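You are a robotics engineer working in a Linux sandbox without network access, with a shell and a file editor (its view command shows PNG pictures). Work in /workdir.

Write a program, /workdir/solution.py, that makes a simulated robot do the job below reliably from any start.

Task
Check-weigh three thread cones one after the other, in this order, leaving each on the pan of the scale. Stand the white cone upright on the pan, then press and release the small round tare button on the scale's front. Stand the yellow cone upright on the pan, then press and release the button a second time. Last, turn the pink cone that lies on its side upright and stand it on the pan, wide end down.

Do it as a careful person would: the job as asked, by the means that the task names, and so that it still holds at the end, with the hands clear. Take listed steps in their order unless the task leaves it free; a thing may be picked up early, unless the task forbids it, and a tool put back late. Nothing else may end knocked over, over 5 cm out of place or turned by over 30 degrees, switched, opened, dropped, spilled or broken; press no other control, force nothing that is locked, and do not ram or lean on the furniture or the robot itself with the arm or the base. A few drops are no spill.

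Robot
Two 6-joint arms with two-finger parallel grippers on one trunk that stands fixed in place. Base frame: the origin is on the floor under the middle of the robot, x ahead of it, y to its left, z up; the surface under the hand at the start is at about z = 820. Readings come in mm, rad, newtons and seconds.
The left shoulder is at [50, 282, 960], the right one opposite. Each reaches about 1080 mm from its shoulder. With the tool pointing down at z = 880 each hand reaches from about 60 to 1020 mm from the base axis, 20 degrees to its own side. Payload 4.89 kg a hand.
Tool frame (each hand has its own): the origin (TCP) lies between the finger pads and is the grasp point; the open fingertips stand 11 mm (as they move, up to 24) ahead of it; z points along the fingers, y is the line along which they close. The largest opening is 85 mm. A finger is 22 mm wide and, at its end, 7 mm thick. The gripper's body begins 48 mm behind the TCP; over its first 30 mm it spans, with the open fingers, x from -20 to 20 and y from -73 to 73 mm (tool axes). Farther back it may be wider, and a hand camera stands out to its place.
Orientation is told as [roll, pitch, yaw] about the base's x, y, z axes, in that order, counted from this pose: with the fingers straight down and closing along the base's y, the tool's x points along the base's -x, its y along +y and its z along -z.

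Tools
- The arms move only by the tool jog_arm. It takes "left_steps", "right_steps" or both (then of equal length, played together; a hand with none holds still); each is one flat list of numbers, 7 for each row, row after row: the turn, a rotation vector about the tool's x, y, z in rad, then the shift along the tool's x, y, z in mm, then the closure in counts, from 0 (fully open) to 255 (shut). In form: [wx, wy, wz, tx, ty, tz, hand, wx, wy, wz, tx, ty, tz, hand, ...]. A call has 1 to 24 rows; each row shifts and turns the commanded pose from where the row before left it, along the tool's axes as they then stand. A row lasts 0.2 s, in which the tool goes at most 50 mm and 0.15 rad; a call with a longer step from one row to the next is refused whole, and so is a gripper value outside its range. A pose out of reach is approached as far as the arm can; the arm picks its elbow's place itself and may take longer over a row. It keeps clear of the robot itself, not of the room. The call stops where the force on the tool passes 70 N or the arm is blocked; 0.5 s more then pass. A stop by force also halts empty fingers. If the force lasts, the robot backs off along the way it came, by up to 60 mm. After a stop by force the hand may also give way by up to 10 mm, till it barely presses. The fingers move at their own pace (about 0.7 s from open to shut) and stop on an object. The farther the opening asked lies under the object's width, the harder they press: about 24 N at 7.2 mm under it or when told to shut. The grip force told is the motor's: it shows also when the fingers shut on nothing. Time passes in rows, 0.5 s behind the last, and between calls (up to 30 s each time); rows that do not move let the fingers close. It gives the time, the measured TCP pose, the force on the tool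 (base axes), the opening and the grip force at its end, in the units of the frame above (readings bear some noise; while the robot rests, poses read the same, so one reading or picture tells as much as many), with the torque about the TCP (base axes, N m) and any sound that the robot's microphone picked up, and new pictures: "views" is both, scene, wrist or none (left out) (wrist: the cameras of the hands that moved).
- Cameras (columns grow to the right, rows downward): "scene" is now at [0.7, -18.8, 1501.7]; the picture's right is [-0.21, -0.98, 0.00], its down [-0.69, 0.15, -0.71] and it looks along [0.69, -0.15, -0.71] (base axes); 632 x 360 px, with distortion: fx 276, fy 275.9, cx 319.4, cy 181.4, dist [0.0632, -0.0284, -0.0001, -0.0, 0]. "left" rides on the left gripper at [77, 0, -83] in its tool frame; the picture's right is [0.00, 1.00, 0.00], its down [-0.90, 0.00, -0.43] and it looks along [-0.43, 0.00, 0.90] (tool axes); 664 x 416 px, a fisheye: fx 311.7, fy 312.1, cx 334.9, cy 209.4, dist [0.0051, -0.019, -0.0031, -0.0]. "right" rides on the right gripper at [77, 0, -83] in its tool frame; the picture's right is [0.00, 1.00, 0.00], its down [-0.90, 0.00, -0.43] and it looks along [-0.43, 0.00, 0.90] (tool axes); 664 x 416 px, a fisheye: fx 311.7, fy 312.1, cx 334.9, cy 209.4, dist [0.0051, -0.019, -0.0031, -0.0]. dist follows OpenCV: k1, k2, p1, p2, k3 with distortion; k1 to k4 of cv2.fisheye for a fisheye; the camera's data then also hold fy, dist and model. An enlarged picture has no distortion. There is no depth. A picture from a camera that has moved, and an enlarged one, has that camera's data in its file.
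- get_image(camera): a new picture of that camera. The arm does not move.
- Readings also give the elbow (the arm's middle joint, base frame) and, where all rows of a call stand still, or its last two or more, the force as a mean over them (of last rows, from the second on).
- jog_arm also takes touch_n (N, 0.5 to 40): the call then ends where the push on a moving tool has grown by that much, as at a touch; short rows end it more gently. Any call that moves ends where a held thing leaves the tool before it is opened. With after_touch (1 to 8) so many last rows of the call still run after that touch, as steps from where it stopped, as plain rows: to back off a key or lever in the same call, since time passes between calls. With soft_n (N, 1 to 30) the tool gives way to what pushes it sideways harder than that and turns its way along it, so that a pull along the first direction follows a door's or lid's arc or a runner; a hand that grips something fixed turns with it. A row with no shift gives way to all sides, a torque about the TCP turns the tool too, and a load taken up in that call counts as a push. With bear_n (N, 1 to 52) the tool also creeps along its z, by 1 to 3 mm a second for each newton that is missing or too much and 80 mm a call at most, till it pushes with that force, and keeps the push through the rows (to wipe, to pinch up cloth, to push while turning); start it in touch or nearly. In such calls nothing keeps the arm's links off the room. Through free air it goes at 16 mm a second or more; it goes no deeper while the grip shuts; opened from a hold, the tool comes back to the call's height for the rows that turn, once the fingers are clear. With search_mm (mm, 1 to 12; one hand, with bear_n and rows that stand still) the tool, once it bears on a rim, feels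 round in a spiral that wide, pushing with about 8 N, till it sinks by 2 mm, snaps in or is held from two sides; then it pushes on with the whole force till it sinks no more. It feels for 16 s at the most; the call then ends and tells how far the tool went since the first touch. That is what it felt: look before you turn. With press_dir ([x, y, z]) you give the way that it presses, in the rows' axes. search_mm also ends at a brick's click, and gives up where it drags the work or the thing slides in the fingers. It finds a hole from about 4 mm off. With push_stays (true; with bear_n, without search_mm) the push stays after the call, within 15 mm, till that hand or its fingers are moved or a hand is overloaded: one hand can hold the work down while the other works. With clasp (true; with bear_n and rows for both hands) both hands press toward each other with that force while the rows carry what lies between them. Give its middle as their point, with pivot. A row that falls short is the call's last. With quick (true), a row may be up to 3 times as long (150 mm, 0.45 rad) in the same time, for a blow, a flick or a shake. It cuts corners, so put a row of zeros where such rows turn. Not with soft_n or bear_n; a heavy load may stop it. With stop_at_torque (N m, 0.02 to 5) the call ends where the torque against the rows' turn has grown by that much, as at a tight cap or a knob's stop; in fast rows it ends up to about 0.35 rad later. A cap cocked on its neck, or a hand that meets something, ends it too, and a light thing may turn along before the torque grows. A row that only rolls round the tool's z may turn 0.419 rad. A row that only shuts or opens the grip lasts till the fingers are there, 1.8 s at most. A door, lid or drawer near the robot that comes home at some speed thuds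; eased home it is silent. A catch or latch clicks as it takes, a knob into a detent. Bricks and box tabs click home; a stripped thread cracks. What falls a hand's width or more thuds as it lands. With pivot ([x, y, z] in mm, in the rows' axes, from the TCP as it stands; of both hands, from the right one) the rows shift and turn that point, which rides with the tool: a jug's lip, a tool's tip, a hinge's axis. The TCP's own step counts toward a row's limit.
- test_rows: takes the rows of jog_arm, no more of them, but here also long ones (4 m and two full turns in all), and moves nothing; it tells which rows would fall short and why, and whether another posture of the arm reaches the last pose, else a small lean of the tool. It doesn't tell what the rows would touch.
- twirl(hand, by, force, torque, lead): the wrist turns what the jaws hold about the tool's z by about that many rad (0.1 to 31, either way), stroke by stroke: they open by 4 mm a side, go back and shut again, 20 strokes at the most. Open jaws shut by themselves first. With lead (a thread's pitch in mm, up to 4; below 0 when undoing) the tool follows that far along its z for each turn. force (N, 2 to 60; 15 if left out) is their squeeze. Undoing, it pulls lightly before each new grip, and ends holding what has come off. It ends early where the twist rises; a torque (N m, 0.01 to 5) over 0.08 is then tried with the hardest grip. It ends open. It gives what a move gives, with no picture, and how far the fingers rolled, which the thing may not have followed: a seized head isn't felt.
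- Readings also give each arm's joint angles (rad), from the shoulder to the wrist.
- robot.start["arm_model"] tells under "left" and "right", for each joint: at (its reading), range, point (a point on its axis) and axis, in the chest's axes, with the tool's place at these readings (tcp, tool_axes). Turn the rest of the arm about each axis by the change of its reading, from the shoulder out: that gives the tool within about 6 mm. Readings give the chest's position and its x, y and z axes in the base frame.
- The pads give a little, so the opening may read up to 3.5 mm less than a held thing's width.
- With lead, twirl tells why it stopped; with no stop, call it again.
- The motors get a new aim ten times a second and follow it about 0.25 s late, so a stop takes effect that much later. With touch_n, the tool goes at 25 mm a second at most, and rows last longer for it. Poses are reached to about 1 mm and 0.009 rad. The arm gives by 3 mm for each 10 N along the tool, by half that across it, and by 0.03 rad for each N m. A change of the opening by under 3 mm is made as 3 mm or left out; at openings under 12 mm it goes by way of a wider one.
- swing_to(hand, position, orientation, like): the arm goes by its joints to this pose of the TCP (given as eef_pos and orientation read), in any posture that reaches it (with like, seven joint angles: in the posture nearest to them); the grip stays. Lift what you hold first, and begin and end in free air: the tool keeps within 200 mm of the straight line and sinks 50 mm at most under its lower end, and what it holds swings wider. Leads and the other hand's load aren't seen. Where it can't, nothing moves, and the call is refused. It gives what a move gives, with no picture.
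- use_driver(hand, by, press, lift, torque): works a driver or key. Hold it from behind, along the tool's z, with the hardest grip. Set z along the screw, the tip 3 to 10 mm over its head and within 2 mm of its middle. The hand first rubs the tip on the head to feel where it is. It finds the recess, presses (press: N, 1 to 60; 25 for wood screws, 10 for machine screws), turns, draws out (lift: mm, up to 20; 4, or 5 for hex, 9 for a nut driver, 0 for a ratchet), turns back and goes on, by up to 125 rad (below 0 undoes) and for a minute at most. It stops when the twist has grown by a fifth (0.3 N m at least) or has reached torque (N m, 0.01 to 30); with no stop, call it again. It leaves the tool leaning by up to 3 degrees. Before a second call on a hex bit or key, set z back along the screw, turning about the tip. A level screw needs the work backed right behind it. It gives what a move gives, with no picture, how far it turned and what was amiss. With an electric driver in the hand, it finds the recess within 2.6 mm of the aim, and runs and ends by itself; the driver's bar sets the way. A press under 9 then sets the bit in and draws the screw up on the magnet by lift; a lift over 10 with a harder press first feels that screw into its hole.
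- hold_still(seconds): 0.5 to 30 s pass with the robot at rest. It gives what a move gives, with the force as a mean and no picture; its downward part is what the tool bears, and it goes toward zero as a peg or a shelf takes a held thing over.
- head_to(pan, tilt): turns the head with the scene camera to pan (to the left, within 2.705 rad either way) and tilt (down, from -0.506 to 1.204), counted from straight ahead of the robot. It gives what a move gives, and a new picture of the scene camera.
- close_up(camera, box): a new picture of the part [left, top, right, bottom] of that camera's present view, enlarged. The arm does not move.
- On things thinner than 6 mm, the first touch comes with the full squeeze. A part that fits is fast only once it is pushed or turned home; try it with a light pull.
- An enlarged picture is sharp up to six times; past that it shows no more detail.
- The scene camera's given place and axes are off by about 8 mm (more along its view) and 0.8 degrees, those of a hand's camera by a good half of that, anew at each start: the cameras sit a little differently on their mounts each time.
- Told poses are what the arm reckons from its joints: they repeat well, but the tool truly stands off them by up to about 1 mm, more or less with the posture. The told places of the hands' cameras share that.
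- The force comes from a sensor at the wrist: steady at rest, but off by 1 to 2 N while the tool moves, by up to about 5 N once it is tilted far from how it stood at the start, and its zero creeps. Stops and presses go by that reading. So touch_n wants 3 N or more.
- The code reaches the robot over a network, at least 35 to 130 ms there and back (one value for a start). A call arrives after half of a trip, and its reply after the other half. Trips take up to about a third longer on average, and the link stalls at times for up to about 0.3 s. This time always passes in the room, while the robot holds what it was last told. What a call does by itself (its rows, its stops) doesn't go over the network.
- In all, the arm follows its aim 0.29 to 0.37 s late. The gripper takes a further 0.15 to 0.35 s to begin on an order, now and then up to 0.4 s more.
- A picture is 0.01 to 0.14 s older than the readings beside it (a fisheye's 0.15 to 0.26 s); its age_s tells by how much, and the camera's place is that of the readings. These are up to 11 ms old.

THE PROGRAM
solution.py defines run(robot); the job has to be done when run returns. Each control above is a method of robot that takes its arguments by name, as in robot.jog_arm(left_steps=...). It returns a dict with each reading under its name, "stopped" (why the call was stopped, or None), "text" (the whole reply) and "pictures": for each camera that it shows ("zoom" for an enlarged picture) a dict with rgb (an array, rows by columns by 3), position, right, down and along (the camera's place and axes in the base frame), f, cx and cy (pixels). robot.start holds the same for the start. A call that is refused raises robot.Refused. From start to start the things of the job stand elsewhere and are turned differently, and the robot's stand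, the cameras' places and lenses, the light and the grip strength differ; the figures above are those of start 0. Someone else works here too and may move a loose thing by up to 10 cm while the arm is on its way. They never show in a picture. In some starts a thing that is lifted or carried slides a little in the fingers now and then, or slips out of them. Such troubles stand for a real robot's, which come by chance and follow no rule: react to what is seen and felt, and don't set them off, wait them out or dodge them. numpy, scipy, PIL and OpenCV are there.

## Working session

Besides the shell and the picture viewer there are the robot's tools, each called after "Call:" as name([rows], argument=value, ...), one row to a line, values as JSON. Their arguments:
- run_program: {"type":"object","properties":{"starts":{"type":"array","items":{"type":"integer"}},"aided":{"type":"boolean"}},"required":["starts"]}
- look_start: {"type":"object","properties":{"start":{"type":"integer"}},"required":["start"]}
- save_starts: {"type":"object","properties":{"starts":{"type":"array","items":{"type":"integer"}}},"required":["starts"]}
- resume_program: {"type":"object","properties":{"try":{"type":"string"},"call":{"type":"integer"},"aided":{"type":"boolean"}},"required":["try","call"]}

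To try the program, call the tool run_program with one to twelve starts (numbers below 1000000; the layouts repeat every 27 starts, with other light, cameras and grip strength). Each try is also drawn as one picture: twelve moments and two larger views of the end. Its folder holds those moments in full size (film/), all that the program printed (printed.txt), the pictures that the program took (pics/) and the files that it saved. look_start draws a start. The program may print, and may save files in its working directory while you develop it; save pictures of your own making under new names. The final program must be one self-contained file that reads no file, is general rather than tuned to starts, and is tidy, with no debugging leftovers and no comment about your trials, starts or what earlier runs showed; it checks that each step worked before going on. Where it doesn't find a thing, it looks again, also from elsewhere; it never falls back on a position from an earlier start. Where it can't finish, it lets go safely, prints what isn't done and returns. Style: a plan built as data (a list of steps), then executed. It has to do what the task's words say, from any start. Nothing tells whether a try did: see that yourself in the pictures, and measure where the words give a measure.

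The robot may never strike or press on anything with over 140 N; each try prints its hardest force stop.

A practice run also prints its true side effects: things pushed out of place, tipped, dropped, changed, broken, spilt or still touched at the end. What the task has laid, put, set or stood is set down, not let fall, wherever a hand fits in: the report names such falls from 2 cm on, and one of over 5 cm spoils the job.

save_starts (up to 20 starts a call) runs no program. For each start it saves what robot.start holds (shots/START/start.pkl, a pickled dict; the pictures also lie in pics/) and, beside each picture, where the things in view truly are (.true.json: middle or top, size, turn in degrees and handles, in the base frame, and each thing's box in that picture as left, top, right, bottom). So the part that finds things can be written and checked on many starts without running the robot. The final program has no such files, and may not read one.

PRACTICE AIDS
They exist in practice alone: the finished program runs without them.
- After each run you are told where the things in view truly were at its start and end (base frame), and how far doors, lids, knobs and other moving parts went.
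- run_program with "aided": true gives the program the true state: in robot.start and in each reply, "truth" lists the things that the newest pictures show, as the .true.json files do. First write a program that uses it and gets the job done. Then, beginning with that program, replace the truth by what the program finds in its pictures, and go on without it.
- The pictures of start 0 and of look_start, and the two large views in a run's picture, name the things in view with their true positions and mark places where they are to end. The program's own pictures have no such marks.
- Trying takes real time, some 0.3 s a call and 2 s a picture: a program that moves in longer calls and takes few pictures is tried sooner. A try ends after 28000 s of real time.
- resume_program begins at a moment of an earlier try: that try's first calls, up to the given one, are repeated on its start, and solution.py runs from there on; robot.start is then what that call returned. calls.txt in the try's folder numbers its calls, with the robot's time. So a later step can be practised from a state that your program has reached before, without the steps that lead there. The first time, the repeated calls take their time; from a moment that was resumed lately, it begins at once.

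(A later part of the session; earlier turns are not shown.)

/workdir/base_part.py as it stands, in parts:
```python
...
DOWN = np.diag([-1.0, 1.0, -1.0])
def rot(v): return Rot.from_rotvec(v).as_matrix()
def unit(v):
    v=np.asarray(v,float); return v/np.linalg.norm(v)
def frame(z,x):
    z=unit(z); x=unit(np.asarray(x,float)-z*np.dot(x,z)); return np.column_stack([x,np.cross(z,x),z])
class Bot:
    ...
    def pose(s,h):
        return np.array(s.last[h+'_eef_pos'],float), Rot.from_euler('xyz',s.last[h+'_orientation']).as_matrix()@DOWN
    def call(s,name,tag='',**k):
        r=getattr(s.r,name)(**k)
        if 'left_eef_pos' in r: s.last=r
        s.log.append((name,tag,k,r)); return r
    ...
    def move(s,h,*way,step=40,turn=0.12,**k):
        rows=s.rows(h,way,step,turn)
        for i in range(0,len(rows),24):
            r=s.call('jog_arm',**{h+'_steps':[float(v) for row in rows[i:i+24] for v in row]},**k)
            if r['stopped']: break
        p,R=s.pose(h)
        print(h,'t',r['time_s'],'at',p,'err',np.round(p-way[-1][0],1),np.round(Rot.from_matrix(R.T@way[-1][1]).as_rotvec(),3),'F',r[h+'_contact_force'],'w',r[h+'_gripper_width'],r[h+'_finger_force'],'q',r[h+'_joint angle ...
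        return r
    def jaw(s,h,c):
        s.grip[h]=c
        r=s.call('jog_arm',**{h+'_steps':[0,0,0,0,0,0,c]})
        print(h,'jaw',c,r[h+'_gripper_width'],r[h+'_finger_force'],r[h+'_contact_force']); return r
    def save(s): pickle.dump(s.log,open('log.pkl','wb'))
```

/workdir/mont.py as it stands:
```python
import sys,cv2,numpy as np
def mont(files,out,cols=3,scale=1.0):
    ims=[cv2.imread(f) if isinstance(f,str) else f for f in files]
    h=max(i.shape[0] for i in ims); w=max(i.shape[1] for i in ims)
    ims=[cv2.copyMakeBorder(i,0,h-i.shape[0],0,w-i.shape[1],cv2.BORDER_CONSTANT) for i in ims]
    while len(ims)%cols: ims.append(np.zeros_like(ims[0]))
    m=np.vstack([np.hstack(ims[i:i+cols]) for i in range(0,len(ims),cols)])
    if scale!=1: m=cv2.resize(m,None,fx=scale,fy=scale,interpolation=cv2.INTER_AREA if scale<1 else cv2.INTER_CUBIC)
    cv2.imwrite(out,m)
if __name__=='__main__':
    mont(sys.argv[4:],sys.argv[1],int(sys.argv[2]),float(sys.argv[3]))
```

Call:
run_program(starts=[0], aided=true)

```text
start 0: the program ran to its end; ended at 106 s after 62 calls; force stops 0; side effects: none; picture: runs/004_start0/film.png
truly, at the start (base frame, mm): thread cone middle [419.0, 137.0, 874.0], turned 43.0 degrees; shop scale pan top [860.0, 120.0, 925.0], turned -90.0 degrees; shop scale tare button middle [696.0, 60.0, 884.0], slid to -0.0 (shut 0.0, open 2.0); thread cone middle [383.0, -3.0, 874.0], turned 41.0 degrees; thread cone middle [387.0, -219.0, 840.0], turned 180.0 degrees; spent cardboard core middle [560.0, 250.0, 874.0], turned 180.0 degrees; nail brush middle [570.0, 140.0, 837.0], turned -90.0 degrees; rubber stamp middle [560.0, -170.0, 859.0], turned -90.0 degrees; shop scale middle [840.0, 120.0, 1030.0], turned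 -90.0 degrees; index card middle [555.0, -15.0, 821.0], turned -90.0 degrees; fresh shade label middle [645.0, -15.0, 822.0], turned -90.0 degrees; label backing card middle [645.0, -15.0, 821.0], turned 180.0 degrees; thread cone middle [560.0, -370.0, 874.0], turned 180.0 degrees
truly, at the end (base frame, mm): thread cone middle [815.0, 206.0, 979.0], turned 43.0 degrees; shop scale pan top [860.0, 120.0, 925.0], turned -90.0 degrees; shop scale tare button middle [696.0, 60.0, 884.0], slid to -0.0 (shut 0.0, open 2.0); thread cone middle [383.0, -4.0, 874.0], turned 42.0 degrees; thread cone middle [387.0, -219.0, 840.0], turned 180.0 degrees; thread cone middle [560.0, -370.0, 874.0], turned 180.0 degrees; spent cardboard core middle [560.0, 250.0, 874.0], turned 180.0 degrees; thread cone middle [640.0, -360.0, 874.0], turned -130.0 degrees; rubber stamp middle [560.0, -170.0, 859.0], turned -90.0 degrees; thread cone middle [584.0, -460.0, 877.0], turned -142.0 degrees; thread cone middle [635.0, -459.0, 877.0], turned -179.0 degrees; thread cone middle [720.0, -270.0, 874.0], turned 70.0 degrees; thread cone middle [584.0, -510.0, 877.0], turned -68.0 degrees; thread cone middle [720.0, -350.0, 874.0], turned -80.0 degrees; thread cone middle [635.0, -510.0, 877.0], turned -105.0 degrees; lid middle [697.0, -559.0, 1000.0], turned to 112.0 degrees (shut 0.0, open 130.0)
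truly, parts that move: shop scale tare button slides from 0 (shut) to 2 (open) mm: -0 at the start, -0 to 2 on the way, -0 at the end; lid turns from 0 (shut) to 130 (open) degrees: 112 at the start, -0 to 112 on the way, 112 at the end; supplies drawer slides from 0 (shut) to 320 (open) mm: 0 at the start, 0 to 0 on the way, 0 at the end; sample drawer slides from 0 (shut) to 320 (open) mm: 0 at the start, 0 to 0 on the way, 0 at the end
0.0, 1.866, 1.649, 1.574, -0.227] None
right t 79.9 at [ 387.1 -219.   990.4] err [0.1 0.  0.4] [-0.    -0.003  0.   ] F [-0.1, -0.7, 0.1] w 85.2 0.1 q [0.192, -0.257, 0.0, 2.19, 1.936, 1.569, 2.199] None
right t 82.2 at [ 363.6 -267.6  912. ] err [-0.9 -0.3  0.1] [0.001 0.002 0.002] F [0.0, -1.6, 2.3] w 85.2 0.0 q [-0.688, -0.613, 0.0, 2.747, 1.857, 0.752, 1.197] None
right t 83.3 at [ 366.4 -262.6  900.9] err [-20.4 -43.2  54.9] [-0.001  0.005  0.001] F [-0.1, -1.4, 2.6] w 85.2 0.0 q [-0.654, -0.548, 0.0, 2.772, 1.979, 0.749, 1.243] None
right jaw 255 0.0 19.0 [-0.3, -1.5, 2.3]
right t 86.5 at [ 387.3 -220.2  966.8] err [ 0.5 -0.8  0.8] [-0.004  0.002 -0.003] F [0.1, -1.8, 1.7] w 0.0 19.8 q [-0.422, -0.557, 0.0, 2.651, 2.105, 0.717, 1.59] None
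{'name': 'thread cone', 'centre': [387.0, -219.0, 840.0], 'size': [48.0, 48.0, 108.0], 'yaw': 180.0, 'tilt': 94, 'foot_top_z': [809.0, 872.0]}
right t 91.8 at [ 519.4 -130.5 1060. ] err [-0.6 -0.5  0. ] [-0.003  0.009 -0.001] F [0.3, -0.7, 0.4] w 0.0 19.8 q [0.255, -0.106, 0.0, 2.283, 2.964, 1.443, -0.127] None
{'name': 'thread cone', 'centre': [383.0, -4.0, 874.0], 'size': [48.0, 48.0, 108.0], 'yaw': 42.0, 'tilt': 0, 'foot_top_z': [820.0, 928.0]}
right t 94.9 at [ 808.9   32.8 1017.9] err [-0.7  0.3 -1.1] [-0.003 -0.002 -0.002] F [0.4, -0.6, 0.6] w 0.0 19.2 q [0.38, 0.684, 0.0, 1.335, 2.803, 1.534, -0.037] None
{'name': 'thread cone', 'centre': [815.0, 206.0, 979.0], 'size': [48.0, 48.0, 108.0], 'yaw': 43.0, 'tilt': 0, 'foot_top_z': [925.0, 1033.0]}
right t 96.0 at [810.5  32.5 991.8] err [0.9 0.  0.8] [0.002 0.002 0.004] F [0.8, -0.9, 1.1] w 0.0 19.7 q [0.377, 0.716, 0.0, 1.356, 2.859, 1.525, -0.045] None
right t 99.9 at [810.1  32.6 968.9] err [ 0.5  0.1 -0.1] [0.004 0.002 0.004] F [1.1, -0.1, 0.9] w 0.0 18.8 q [0.377, 0.744, 0.0, 1.375, 2.902, 1.525, -0.045] None
{'name': 'thread cone', 'centre': [815.0, 206.0, 979.0], 'size': [48.0, 48.0, 108.0], 'yaw': 43.0, 'tilt': 0, 'foot_top_z': [925.0, 1033.0]}
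right jaw 40 71.6 0.1 [1.0, -0.5, 1.2]
right t 103.1 at [ 751.7    5.  1043. ] err [-0.2 -0.6  0.4] [ 0.001 -0.003 -0.004] F [0.8, -0.4, 0.7] w 71.6 0.0 q [0.372, 0.52, 0.0, 1.539, 2.841, 1.524, -0.042] None
{'name': 'thread cone', 'centre': [815.0, 206.0, 979.0], 'size': [48.0, 48.0, 108.0], 'yaw': 43.0, 'tilt': 0, 'foot_top_z': [925.0, 1033.0]}
right t 105.8 at [ 499.6 -298.4 1100.6] err [-0.4  1.6  0.6] [ 0.004  0.005 -0.002] F [0.1, 0.2, 0.2] w 71.6 0.1 q [-0.03, -0.131, 0.0, 1.803, 1.676, 1.567, -0.028] None
```

```bash
cd /workdir; R=runs/004_start0; grep -v "^chest\|_elbow\|_moment\|^right\|^left_\|^time" $R/printed.txt | awk '/^PROBE/{print;next} {print}' | sed "s/'size.*'yaw'/yaw/" | cut -c1-190 | grep -v "^left t.*w 0.0 .* q \[0.4[01]" | head -70; python3 -c "
import pickle
L=pickle.load(open('$R/log.pkl','rb'))
for n,t,k,r in L:
    if 'right_steps' in k and abs(r['time_s']-83.3)<0.1: print(r['text'])
"
```

```text
left t 4.0 at [ 419.6  380.2 1149.6] err [-0.4  0.2 -0.4] [-0.004  0.002 -0.002] F [0.2, -0.8, 0.3] w 85.2 0.1 q [-0.272, -0.372, 0.0, 1.852, 1.48, 1.567, -0.272] None
left t 8.8 at [ 419.5  136.1 1003.6] err [ 0.5 -0.9 -0.4] [ 0.005 -0.002 -0.002] F [-0.1, -0.1, 0.4] w 85.2 0.2 q [0.374, -0.066, 0.0, 1.997, 1.927, 1.574, 0.372] None
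left t 10.5 at [419.4 137.2 896.6] err [0.4 0.2 0.6] [-0.005  0.003  0.007] F [-0.1, 0.1, 0.3] w 85.2 0.0 q [0.367, 0.072, 0.0, 2.176, 2.255, 1.567, 0.375] None
left jaw 255 40.4 23.9 [0.1, 0.2, 0.4]
left t 13.7 at [ 419.   137.2 1045.9] err [0.  0.2 0.9] [ 0.    -0.004 -0.002] F [0.2, -0.2, -1.5] w 40.4 23.8 q [0.368, -0.101, 0.0, 1.916, 1.812, 1.571, 0.368] None
{'name': 'thread cone', 'centre': [418.0, 137.0, 1023.0], yaw: 42.0, 'tilt': 1, 'foot_top_z': [969.0, 1077.0]}
left t 17.2 at [ 815.5  204.5 1042.3] err [ 0.5 -0.5  1.3] [-0.     0.004 -0.002] F [0.1, -0.1, -0.8] w 39.2 23.6 q [0.106, 0.724, 0.0, 0.831, 1.559, 1.573, 0.106] None
{'name': 'thread cone', 'centre': [815.0, 205.0, 1011.0], yaw: 43.0, 'tilt': 0, 'foot_top_z': [957.0, 1066.0]}
left t 18.3 at [ 815.3  205.7 1013.7] err [0.3 0.7 0.7] [0.002 0.005 0.   ] F [0.0, -0.1, -0.2] w 39.2 23.7 q [0.105, 0.723, 0.0, 0.908, 1.637, 1.573, 0.105] None
left t 20.0 at [ 815.4  205.6 1010. ] err [ 0.4  0.6 19. ] [0.002 0.004 0.   ] F [0.1, -0.2, 1.0] w 39.2 23.5 q [0.106, 0.724, 0.0, 0.915, 1.642, 1.573, 0.105] stopped in row 6 (left hand): 
{'name': 'thread cone', 'centre': [814.0, 206.0, 979.0], yaw: 43.0, 'tilt': 0, 'foot_top_z': [925.0, 1033.0]}
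left jaw 60 65.2 0.1 [0.6, -0.1, 0.5]
left t 22.6 at [ 814.9  204.5 1085.9] err [-0.1 -0.5 -0.1] [ 0.    -0.003  0.   ] F [0.0, -0.3, -0.4] w 65.2 0.1 q [0.106, 0.738, 0.0, 0.695, 1.429, 1.571, 0.106] None
{'name': 'thread cone', 'centre': [815.0, 206.0, 979.0], yaw: 43.0, 'tilt': 0, 'foot_top_z': [925.0, 1033.0]}
left t 24.3 at [ 635.9  204.4 1085.5] err [-0.1 -0.1 -0.4] [0.    0.001 0.   ] F [0.1, -0.3, 0.0] w 65.2 0.0 q [0.138, 0.264, 0.0, 1.417, 1.679, 1.571, 0.138] None
left t 26.1 at [659.5  59.6 947. ] err [-0.8 -0.4  0.8] [-0.003 -0.003  0.003] F [1.2, 0.7, -0.9] w 0.0 18.7 q [0.421, 0.44, 0.0, 1.777, 2.712, 1.777, 0.37] None
PROBE 28.0 27.816172738889676 1.762264359482371 -0.0 []
PROBE 27.0 26.685003050708936 1.4882232502325585 -0.0 []
PROBE 26.0 26.77101595361218 1.3862079467891977 -0.0 []
PROBE 25.0 24.403660823705923 1.3512026956076524 -0.0 []
PROBE 24.0 23.995599609932444 1.539230901954239 -0.0 []
PROBE 23.0 22.947442374553617 1.182177339902476 0.0 []
PROBE 22.0 22.25633870122661 0.5610841689384849 0.3 []
PROBE 21.0 21.440216273679713 -0.7681152259264818 1.4 ['heard: click']
PROBE 20.0 20.84112640345833 -3.444516716264067 2.0 []
PROBE 19.0 20.70410584883349 -5.747862244009753 2.0 []
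PROBE 18.0 20.618092945930243 -10.475571453585898 2.0 []
PROBE 17.0 20.481072391305307 -16.870530769437362 2.0 []
left t 38.6 at [686.4  59.8 904. ] err [-1.4 -0.2  4.2] [-0.008 -0.001  0.002] F [-13.3, 1.1, 25.4] w 0.0 13.9 q [0.4, 0.55, 0.0, 1.744, 2.793, 1.763, 0.351] None
PROBE 16.0 20.37905708786198 -28.631295016402856 2.0 []
left t 41.4 at [ 575.3  120.5 1050.1] err [-0.7  0.5  0.1] [-0.002  0.007 -0.003] F [0.3, -0.5, -0.1] w 85.2 0.0 q [0.3, 0.227, 0.0, 1.557, 1.791, 1.571, 0.297] None
left t 43.3 at [ 383.2   -3.6 1005.2] err [ 0.2 -0.6  1.2] [ 0.005 -0.005  0.007] F [0.6, -0.5, 0.1] w 85.2 0.1 q [0.665, 0.117, 0.0, 1.805, 1.913, 1.571, 0.672] None
left t 45.0 at [383.6  -2.6 896.2] err [0.6 0.4 0.2] [-0.004 -0.002 -0.003] F [0.1, -0.3, 0.4] w 85.2 0.0 q [0.661, 0.239, 0.0, 1.972, 2.213, 1.567, 0.658] None
left jaw 255 40.4 23.6 [0.2, -0.4, 0.6]
left t 48.9 at [ 382.8   -3.  1015.9] err [ -0.2   0.  -29.1] [-0.002 -0.002 -0.003] F [0.1, -0.5, 0.2] w 0.0 19.4 q [0.663, 0.101, 0.0, 1.792, 1.895, 1.569, 0.66] stopped in row 5 (left han
{'name': 'thread cone', 'centre': [383.0, -4.0, 874.0], yaw: 42.0, 'tilt': 0, 'foot_top_z': [820.0, 928.0]}
left t 52.8 at [ 814.8  120.  1041.6] err [-0.2  0.   0.6] [-0.002  0.001 -0.004] F [-0.6, -0.4, 0.0] w 0.0 19.3 q [0.211, 0.819, 0.0, 0.668, 1.489, 1.569, 0.208] None
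{'name': 'thread cone', 'centre': [815.0, 206.0, 979.0], yaw: 43.0, 'tilt': 0, 'foot_top_z': [925.0, 1033.0]}
left t 53.9 at [ 815.3  120.3 1013. ] err [0.3 0.3 0. ] [ 0.007 -0.     0.007] F [-0.2, -0.5, 0.6] w 0.0 19.1 q [0.215, 0.819, 0.0, 0.742, 1.559, 1.578, 0.22] None
left t 57.6 at [815.4 120.2 990.2] err [ 0.4  0.2 -0.8] [-0.002 -0.    -0.004] F [0.3, -0.3, 0.5] w 0.0 19.3 q [0.211, 0.817, 0.0, 0.803, 1.62, 1.569, 0.209] None
{'name': 'thread cone', 'centre': [815.0, 206.0, 979.0], yaw: 43.0, 'tilt': 0, 'foot_top_z': [925.0, 1033.0]}
left jaw 60 65.6 0.1 [0.4, -0.3, 0.5]
left t 60.7 at [ 814.9  120.1 1085.1] err [-0.1  0.1 -0.9] [-0.002 -0.    -0.004] F [0.1, -0.5, -0.1] w 65.6 0.0 q [0.213, 0.845, 0.0, 0.508, 1.353, 1.569, 0.209] None
{'name': 'thread cone', 'centre': [815.0, 206.0, 979.0], yaw: 43.0, 'tilt': 0, 'foot_top_z': [925.0, 1033.0]}
left t 62.4 at [ 635.5  119.7 1085.2] err [-0.5 -0.4  0.1] [0.    0.003 0.002] F [0.3, -0.1, 0.0] w 65.6 0.0 q [0.272, 0.346, 0.0, 1.311, 1.658, 1.571, 0.271] None
left t 64.2 at [660.3  59.5 947. ] err [ 0.  -0.5  0.8] [ 0.    -0.003  0.   ] F [1.1, 0.7, -1.1] w 0.0 19.2 q [0.421, 0.442, 0.0, 1.775, 2.71, 1.78, 0.368] None
left joints allow a turn about the tool's z of: [3.316, -2.618]
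head pan, tilt: [0.119, 0.548]
heard: click
stopped in row 17 (left hand): the force on the tool changed by as much as was asked; the commanded pose now lies on the row's line, as far along as the tool got
left t 70.4 at [660.6  59.5 943.9] err [ 0.3 -0.5 -2.3] [0.    0.001 0.   ] F [1.8, 0.5, -1.5] w 0.0 18.6 q [0.421, 0.447, 0.0, 1.778, 2.723, 1.78, 0.368] None
left t 72.1 at [ 576.   120.2 1051.2] err [0.  0.2 1.2] [-0.004  0.005  0.002] F [0.2, -0.3, -0.3] w 84.8 0.2 q [0.3, 0.23, 0.0, 1.55, 1.785, 1.569, 0.3] None
left t 74.4 at [ 479.9  380.4 1100.6] err [-0.1  0.4  0.6] [ 0.004 -0.005 -0.   ] F [0.1, -0.8, 0.3] w 84.8 0.1 q [-0.227, -0.213, 0.0, 1.866, 1.649, 1.574, -0.227] None
{'name': 'thread cone', 'centre': [387.0, -219.0, 840.0], yaw: 180.0, 'tilt': 94, 'foot_top_z': [809.0, 872.0]}
{'name': 'thread cone', 'centre': [383.0, -4.0, 874.0], yaw: 42.0, 'tilt': 0, 'foot_top_z': [820.0, 928.0]}
{'name': 'thread cone', 'centre': [815.0, 206.0, 979.0], yaw: 43.0, 'tilt': 0, 'foot_top_z': [925.0, 1033.0]}
{'name': 'thread cone', 'centre': [815.0, 206.0, 979.0], yaw: 43.0, 'tilt': 0, 'foot_top_z': [925.0, 1033.0]}
{'name': 'thread cone', 'centre': [815.0, 206.0, 979.0], yaw: 43.0, 'tilt': 0, 'foot_top_z': [925.0, 1033.0]}
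time_s: 83.3
left_eef_pos: [480.4, 380.3, 1100.8]
left_orientation: [0.004, 0.005, 0.0]
left_contact_force: [0.2, -0.3, 0.5]
left_moment: [0.0, 0.02, -0.01]
left_gripper_width: 84.8
left_finger_force: 0.1
left_joint angles: [-0.225, -0.211, 0.0, 1.864, 1.649, 1.576, -0.225]
left_elbow: [-25.1, 393.0, 1376.1]
right_eef_pos: [366.4, -262.6, 900.9]
right_orientation: [0.0, 0.85, -2.006]
right_contact_force: [-0.1, -1.4, 2.6]
right_moment: [-0.14, 0.1, 0.03]
right_gripper_width: 85.2
right_finger_force: 0.0
right_joint angles: [-0.654, -0.548, 0.0, 2.772, 1.979, 0.749, 1.243]
right_elbow: [-111.0, -279.9, 1322.9]
right hand out of reach, approached as far as the arm can: row 2 (row 2: the arm would meet the robot's body; short by 12.0 mm and 0.0 rad)
right joints allow a turn about the tool's z of: [1.745, -4.189]
chest position: [0.0, 0.1, 960.0]
chest axes: [[1.0, 0.0, 0.0], [0.0, 1.0, 0.0], [0.0, 0.0, 1.0]]
head pan, tilt: [0.0, 0.798]
```

View /workdir/runs/004_start0/film.png

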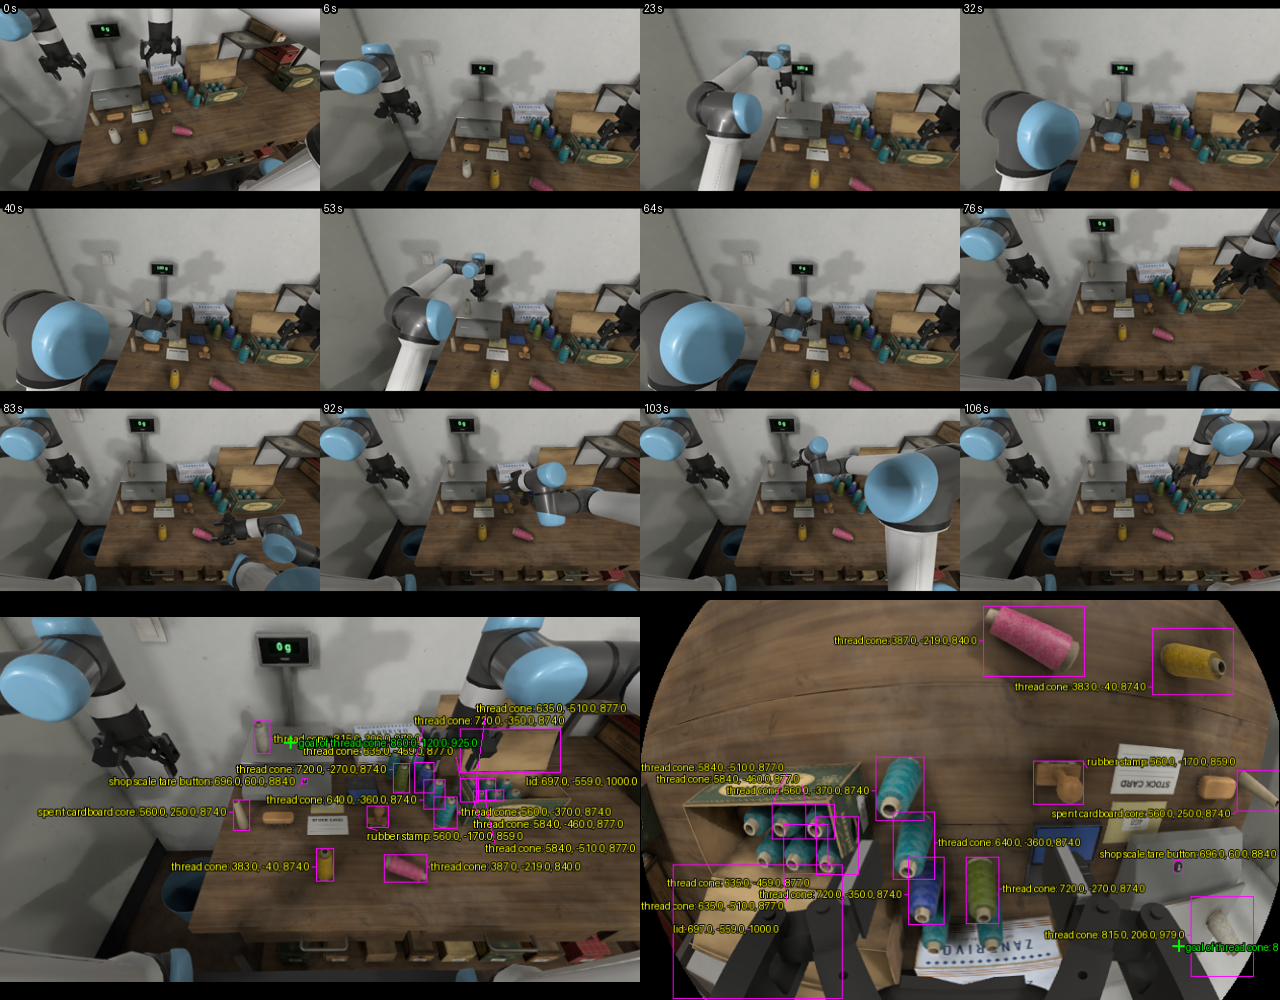

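```bash
cd /workdir; R=runs/004_start0; python3 -c "
import pickle
L=pickle.load(open('$R/log.pkl','rb'))
for i,(n,t,k,r) in enumerate(L):
    if r.get('stopped'): print(i+1,r['stopped'],[k for k in r.keys()][-9:], r.get('heard'))
    if r.get('heard'): print(i+1,'heard',r['heard'])
"; ls $R/pics | grep png | tr '\n' ' '; P=$R/pics; python3 mont.py tmp/a.png 3 0.8 $P/006_left.png $P/008_left.png $P/010_left.png $P/014_left.png $P/010_scene.png  $P/0{51,52,53}_right.png 2>&1 | tail -1
```

```text
12 stopped in row 6 (left hand): the force on the tool changed by as much as was asked; the commanded pose now lies on the row's line, as far along as the tool got ['right_joint angles', 'right_elbow', "left joints allow a turn about the tool's z of", 'chest position', 'chest axes', 'head pan, tilt', 'stopped in row 6 (left hand)', 'truth', 'pictures'] None
25 heard click
37 stopped in row 5 (left hand): the held thing left the tool; the commanded pose is now the measured one ['right_joint angles', 'right_elbow', "left joints allow a turn about the tool's z of", 'chest position', 'chest axes', 'head pan, tilt', 'stopped in row 5 (left hand)', 'truth', 'pictures'] None
46 stopped in row 17 (left hand): the force on the tool changed by as much as was asked; the commanded pose now lies on the row's line, as far along as the tool got ['right_elbow', "left joints allow a turn about the tool's z of", 'chest position', 'chest axes', 'head pan, tilt', 'heard', 'stopped in row 17 (left hand)', 'truth', 'pictures'] click
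46 heard click
000_left.png 000_right.png 000_scene.png 003_scene.png 004_scene.png 005_left.png 005_scene.png 006_left.png 008_left.png 009_left.png 010_left.png 010_scene.png 014_left.png 017_left.png 017_scene.png 034_left.png 034_scene.png 036_left.png 036_scene.png 037_left.png 039_left.png 040_left.png 042_left.png 042_scene.png 047_left.png 049_left.png 049_scene.png 053_left.png 053_scene.png 056_scene.png 057_right.png 058_right.png 058_scene.png 059_right.png 059_scene.png 061_right.png 061_scene.png 062_right.png 062_scene.png 063_right.png 063_scene.png 065_right.png 065_scene.png 067_right.png 067_scene.png 068_scene.png AttributeError: 'NoneType' object has no attribute 'shape'
```

```bash
cd /workdir; cat base_part.py > solution.py; cat >> solution.py <<'E'
def things(r,name): return [t for t in r['truth'] if t['name']==name]
def near(r,p):
    c=things(r,'thread cone'); return min(c,key=lambda t:np.linalg.norm(np.array(t['centre'])-p))
def tool(yaw,tilt):
    return rot([0,0,yaw])@rot([0,-tilt,0])@DOWN
UP=np.array([0,0,1.])
def run(robot):
    b=Bot(robot)
    try:
        b.move('right',([330,-520,1180],DOWN))
        b.move('left',([400,420,1150],DOWN))
        r=b.call('head_to',pan=0.0,tilt=0.75,tag='survey')
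        pan=np.array(things(r,'shop scale pan')[0]['top']); B=np.array(things(r,'shop scale tare button')[0]['handles'][0])
        known={k:np.array(near(r,pan+o)['centre']) for k,o in dict(white=[-440,0,-51],yellow=[-460,-140,-51],pink=[-473,-339,-85]).items()}
        b.call('close_up',camera='scene',box=[190,170,450,316],tag='bench')
        b.call('close_up',camera='scene',box=[180,25,380,205],tag='scale')
        def rep(tag,r,p):
            t=near(r,p); q,R=b.pose('left')
            print('EV',tag,'tcp',q,'cone',t['centre'],'tilt',t['tilt'],'in tool',np.round(R.T@(np.array(t['centre'])-q),0),'w',r['left_gripper_width'],(r['stopped'] or '')[:60],r.get('heard'))
            return 'left the tool' in (r['stopped'] or '')
        def lost(name):
            p,R=b.pose('left'); b.call('hold_still',seconds=2)
            b.grip['left']=0
            r=b.move('left',([p[0],p[1],1080],DOWN),views='both',); t=near(r,p); print('EV lost ->',t); known[name]=np.array(t['centre'])
            return t
        def stand(name,slot):
          for n in range(4):
            b.grip['left']=0
            c=known[name]
            r=b.move('left',([c[0],c[1],1030],DOWN),views='wrist')
            t=near(r,c); c=np.array(t['centre']); print('EV',name,'moved',c-known[name])
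            if t['tilt']>10: return
            g=c+[0,0,22]
            r=b.move('left',(g+UP*62,DOWN),step=25,views='wrist'); c2=np.array(near(r,c)['centre']); print('EV',name,'moved2',c2-c)
            if np.linalg.norm(c2-c)>4: known[name]=c2; continue
            r=b.move('left',(g,DOWN),step=25); print('EV',name,'moved3',np.array(near(r,c)['centre'])-c)
            b.jaw('left',255)
            s=pan+slot+[0,0,76]
            r=b.move('left',([g[0],g[1],1045],DOWN),step=30,views='wrist')
            if rep('lift',r,b.pose('left')[0]): lost(name); continue
            r=b.move('left',(s+[0,0,44],DOWN),step=30,views='wrist')
            if rep('carry',r,b.pose('left')[0]): lost(name); continue
            r=b.move('left',(s+[0,0,24],DOWN),step=15)
            if rep('lower',r,s): lost(name); continue
            r=b.move('left',(s-[0,0,10],DOWN),step=1.5,touch_n=4); rep('touch',r,s)
            b.jaw('left',60)
            r=b.move('left',(s+[0,0,85],DOWN),step=30,views='wrist'); rep('after',r,s)
            return
        def press():
            a=unit([0.51,0,-0.86]); RB=frame(a,[-1,0,0])
            p,R=b.pose('left')
            b.move('left',([B[0]-60,p[1],p[2]],R))
            b.grip['left']=255
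            b.move('left',(B-a*110,RB),views='wrist')
            b.call('close_up',camera='scene',box=[230,20,350,100],tag='disp0')
            b.move('left',(B-a*30,RB),views='wrist')
            r=b.move('left',(B-a*12,RB),step=1,touch_n=10); print('EV press',r.get('heard'),r['left_contact_force'],np.dot(B-b.pose('left')[0],a))
            r=b.move('left',(B-a*70,RB)); print('EV release',r.get('heard'))
            b.call('close_up',camera='scene',box=[230,20,350,100],tag='disp1')
            b.grip['left']=0
            b.move('left',([B[0]-120,B[1]+60,1050],DOWN))
        stand('white',[-45,-85,0]); press()
        stand('yellow',[-45,0,0]); press()
        for n in range(4):
            c=known['pink']; b.grip['left']=0
            hd=np.radians(65); w=np.array([np.cos(hd),np.sin(hd),0.07]); w=unit(w)
            r=b.move('left',(c+[0,0,170],tool(hd-np.pi,0)),views='wrist')
            c2=np.array(near(r,c)['centre']); print('EV pink moved',c2-c); c=c2
            dn=unit(np.cross(w,np.cross(w,UP)))
            phi=np.radians(40)
            z=np.sin(phi)*w+np.cos(phi)*dn; Rg=frame(z,w)
            g=c-dn*5
            b.grip['left']=30
            r=b.move('left',(g-z*70+UP*20,Rg),views='wrist'); print('EV pink moved2',np.array(near(r,c)['centre'])-c)
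            b.move('left',(g-z*50,Rg),(g,Rg),step=15)
            b.jaw('left',255)
            r=b.move('left',(g+UP*140,Rg),step=30,views='wrist')
            if rep('lift',r,b.pose('left')[0]): lost('pink'); continue
            Rp=tool(np.radians(-15),np.pi/2-phi)
            s=pan+[-45,85,54]-Rp@Rg.T@(c-g)
            r=b.move('left',([450,50,1060],Rp),step=30,views='wrist')
            if rep('turn',r,b.pose('left')[0]): lost('pink'); continue
            r=b.move('left',([s[0]-150,s[1]+20,s[2]+50],Rp),(s+UP*40,Rp),step=30,views='both')
            if rep('carry',r,b.pose('left')[0]): lost('pink'); continue
            b.move('left',(s+UP*24,Rp),step=15)
            r=b.move('left',(s-UP*10,Rp),step=1.5,touch_n=4,views='wrist'); rep('touch',r,s)
            b.jaw('left',40)
            r=b.move('left',(s-Rp[:,2]*90,Rp),step=30,views='wrist'); rep('after',r,s)
            break
        b.move('left',([560,300,1120],DOWN),([400,420,1150],DOWN),views='scene')
        b.call('close_up',camera='scene',box=[180,25,380,205],tag='end')
    finally: b.save()
E
cp solution.py explore2.py
```

```text
(no output)
```

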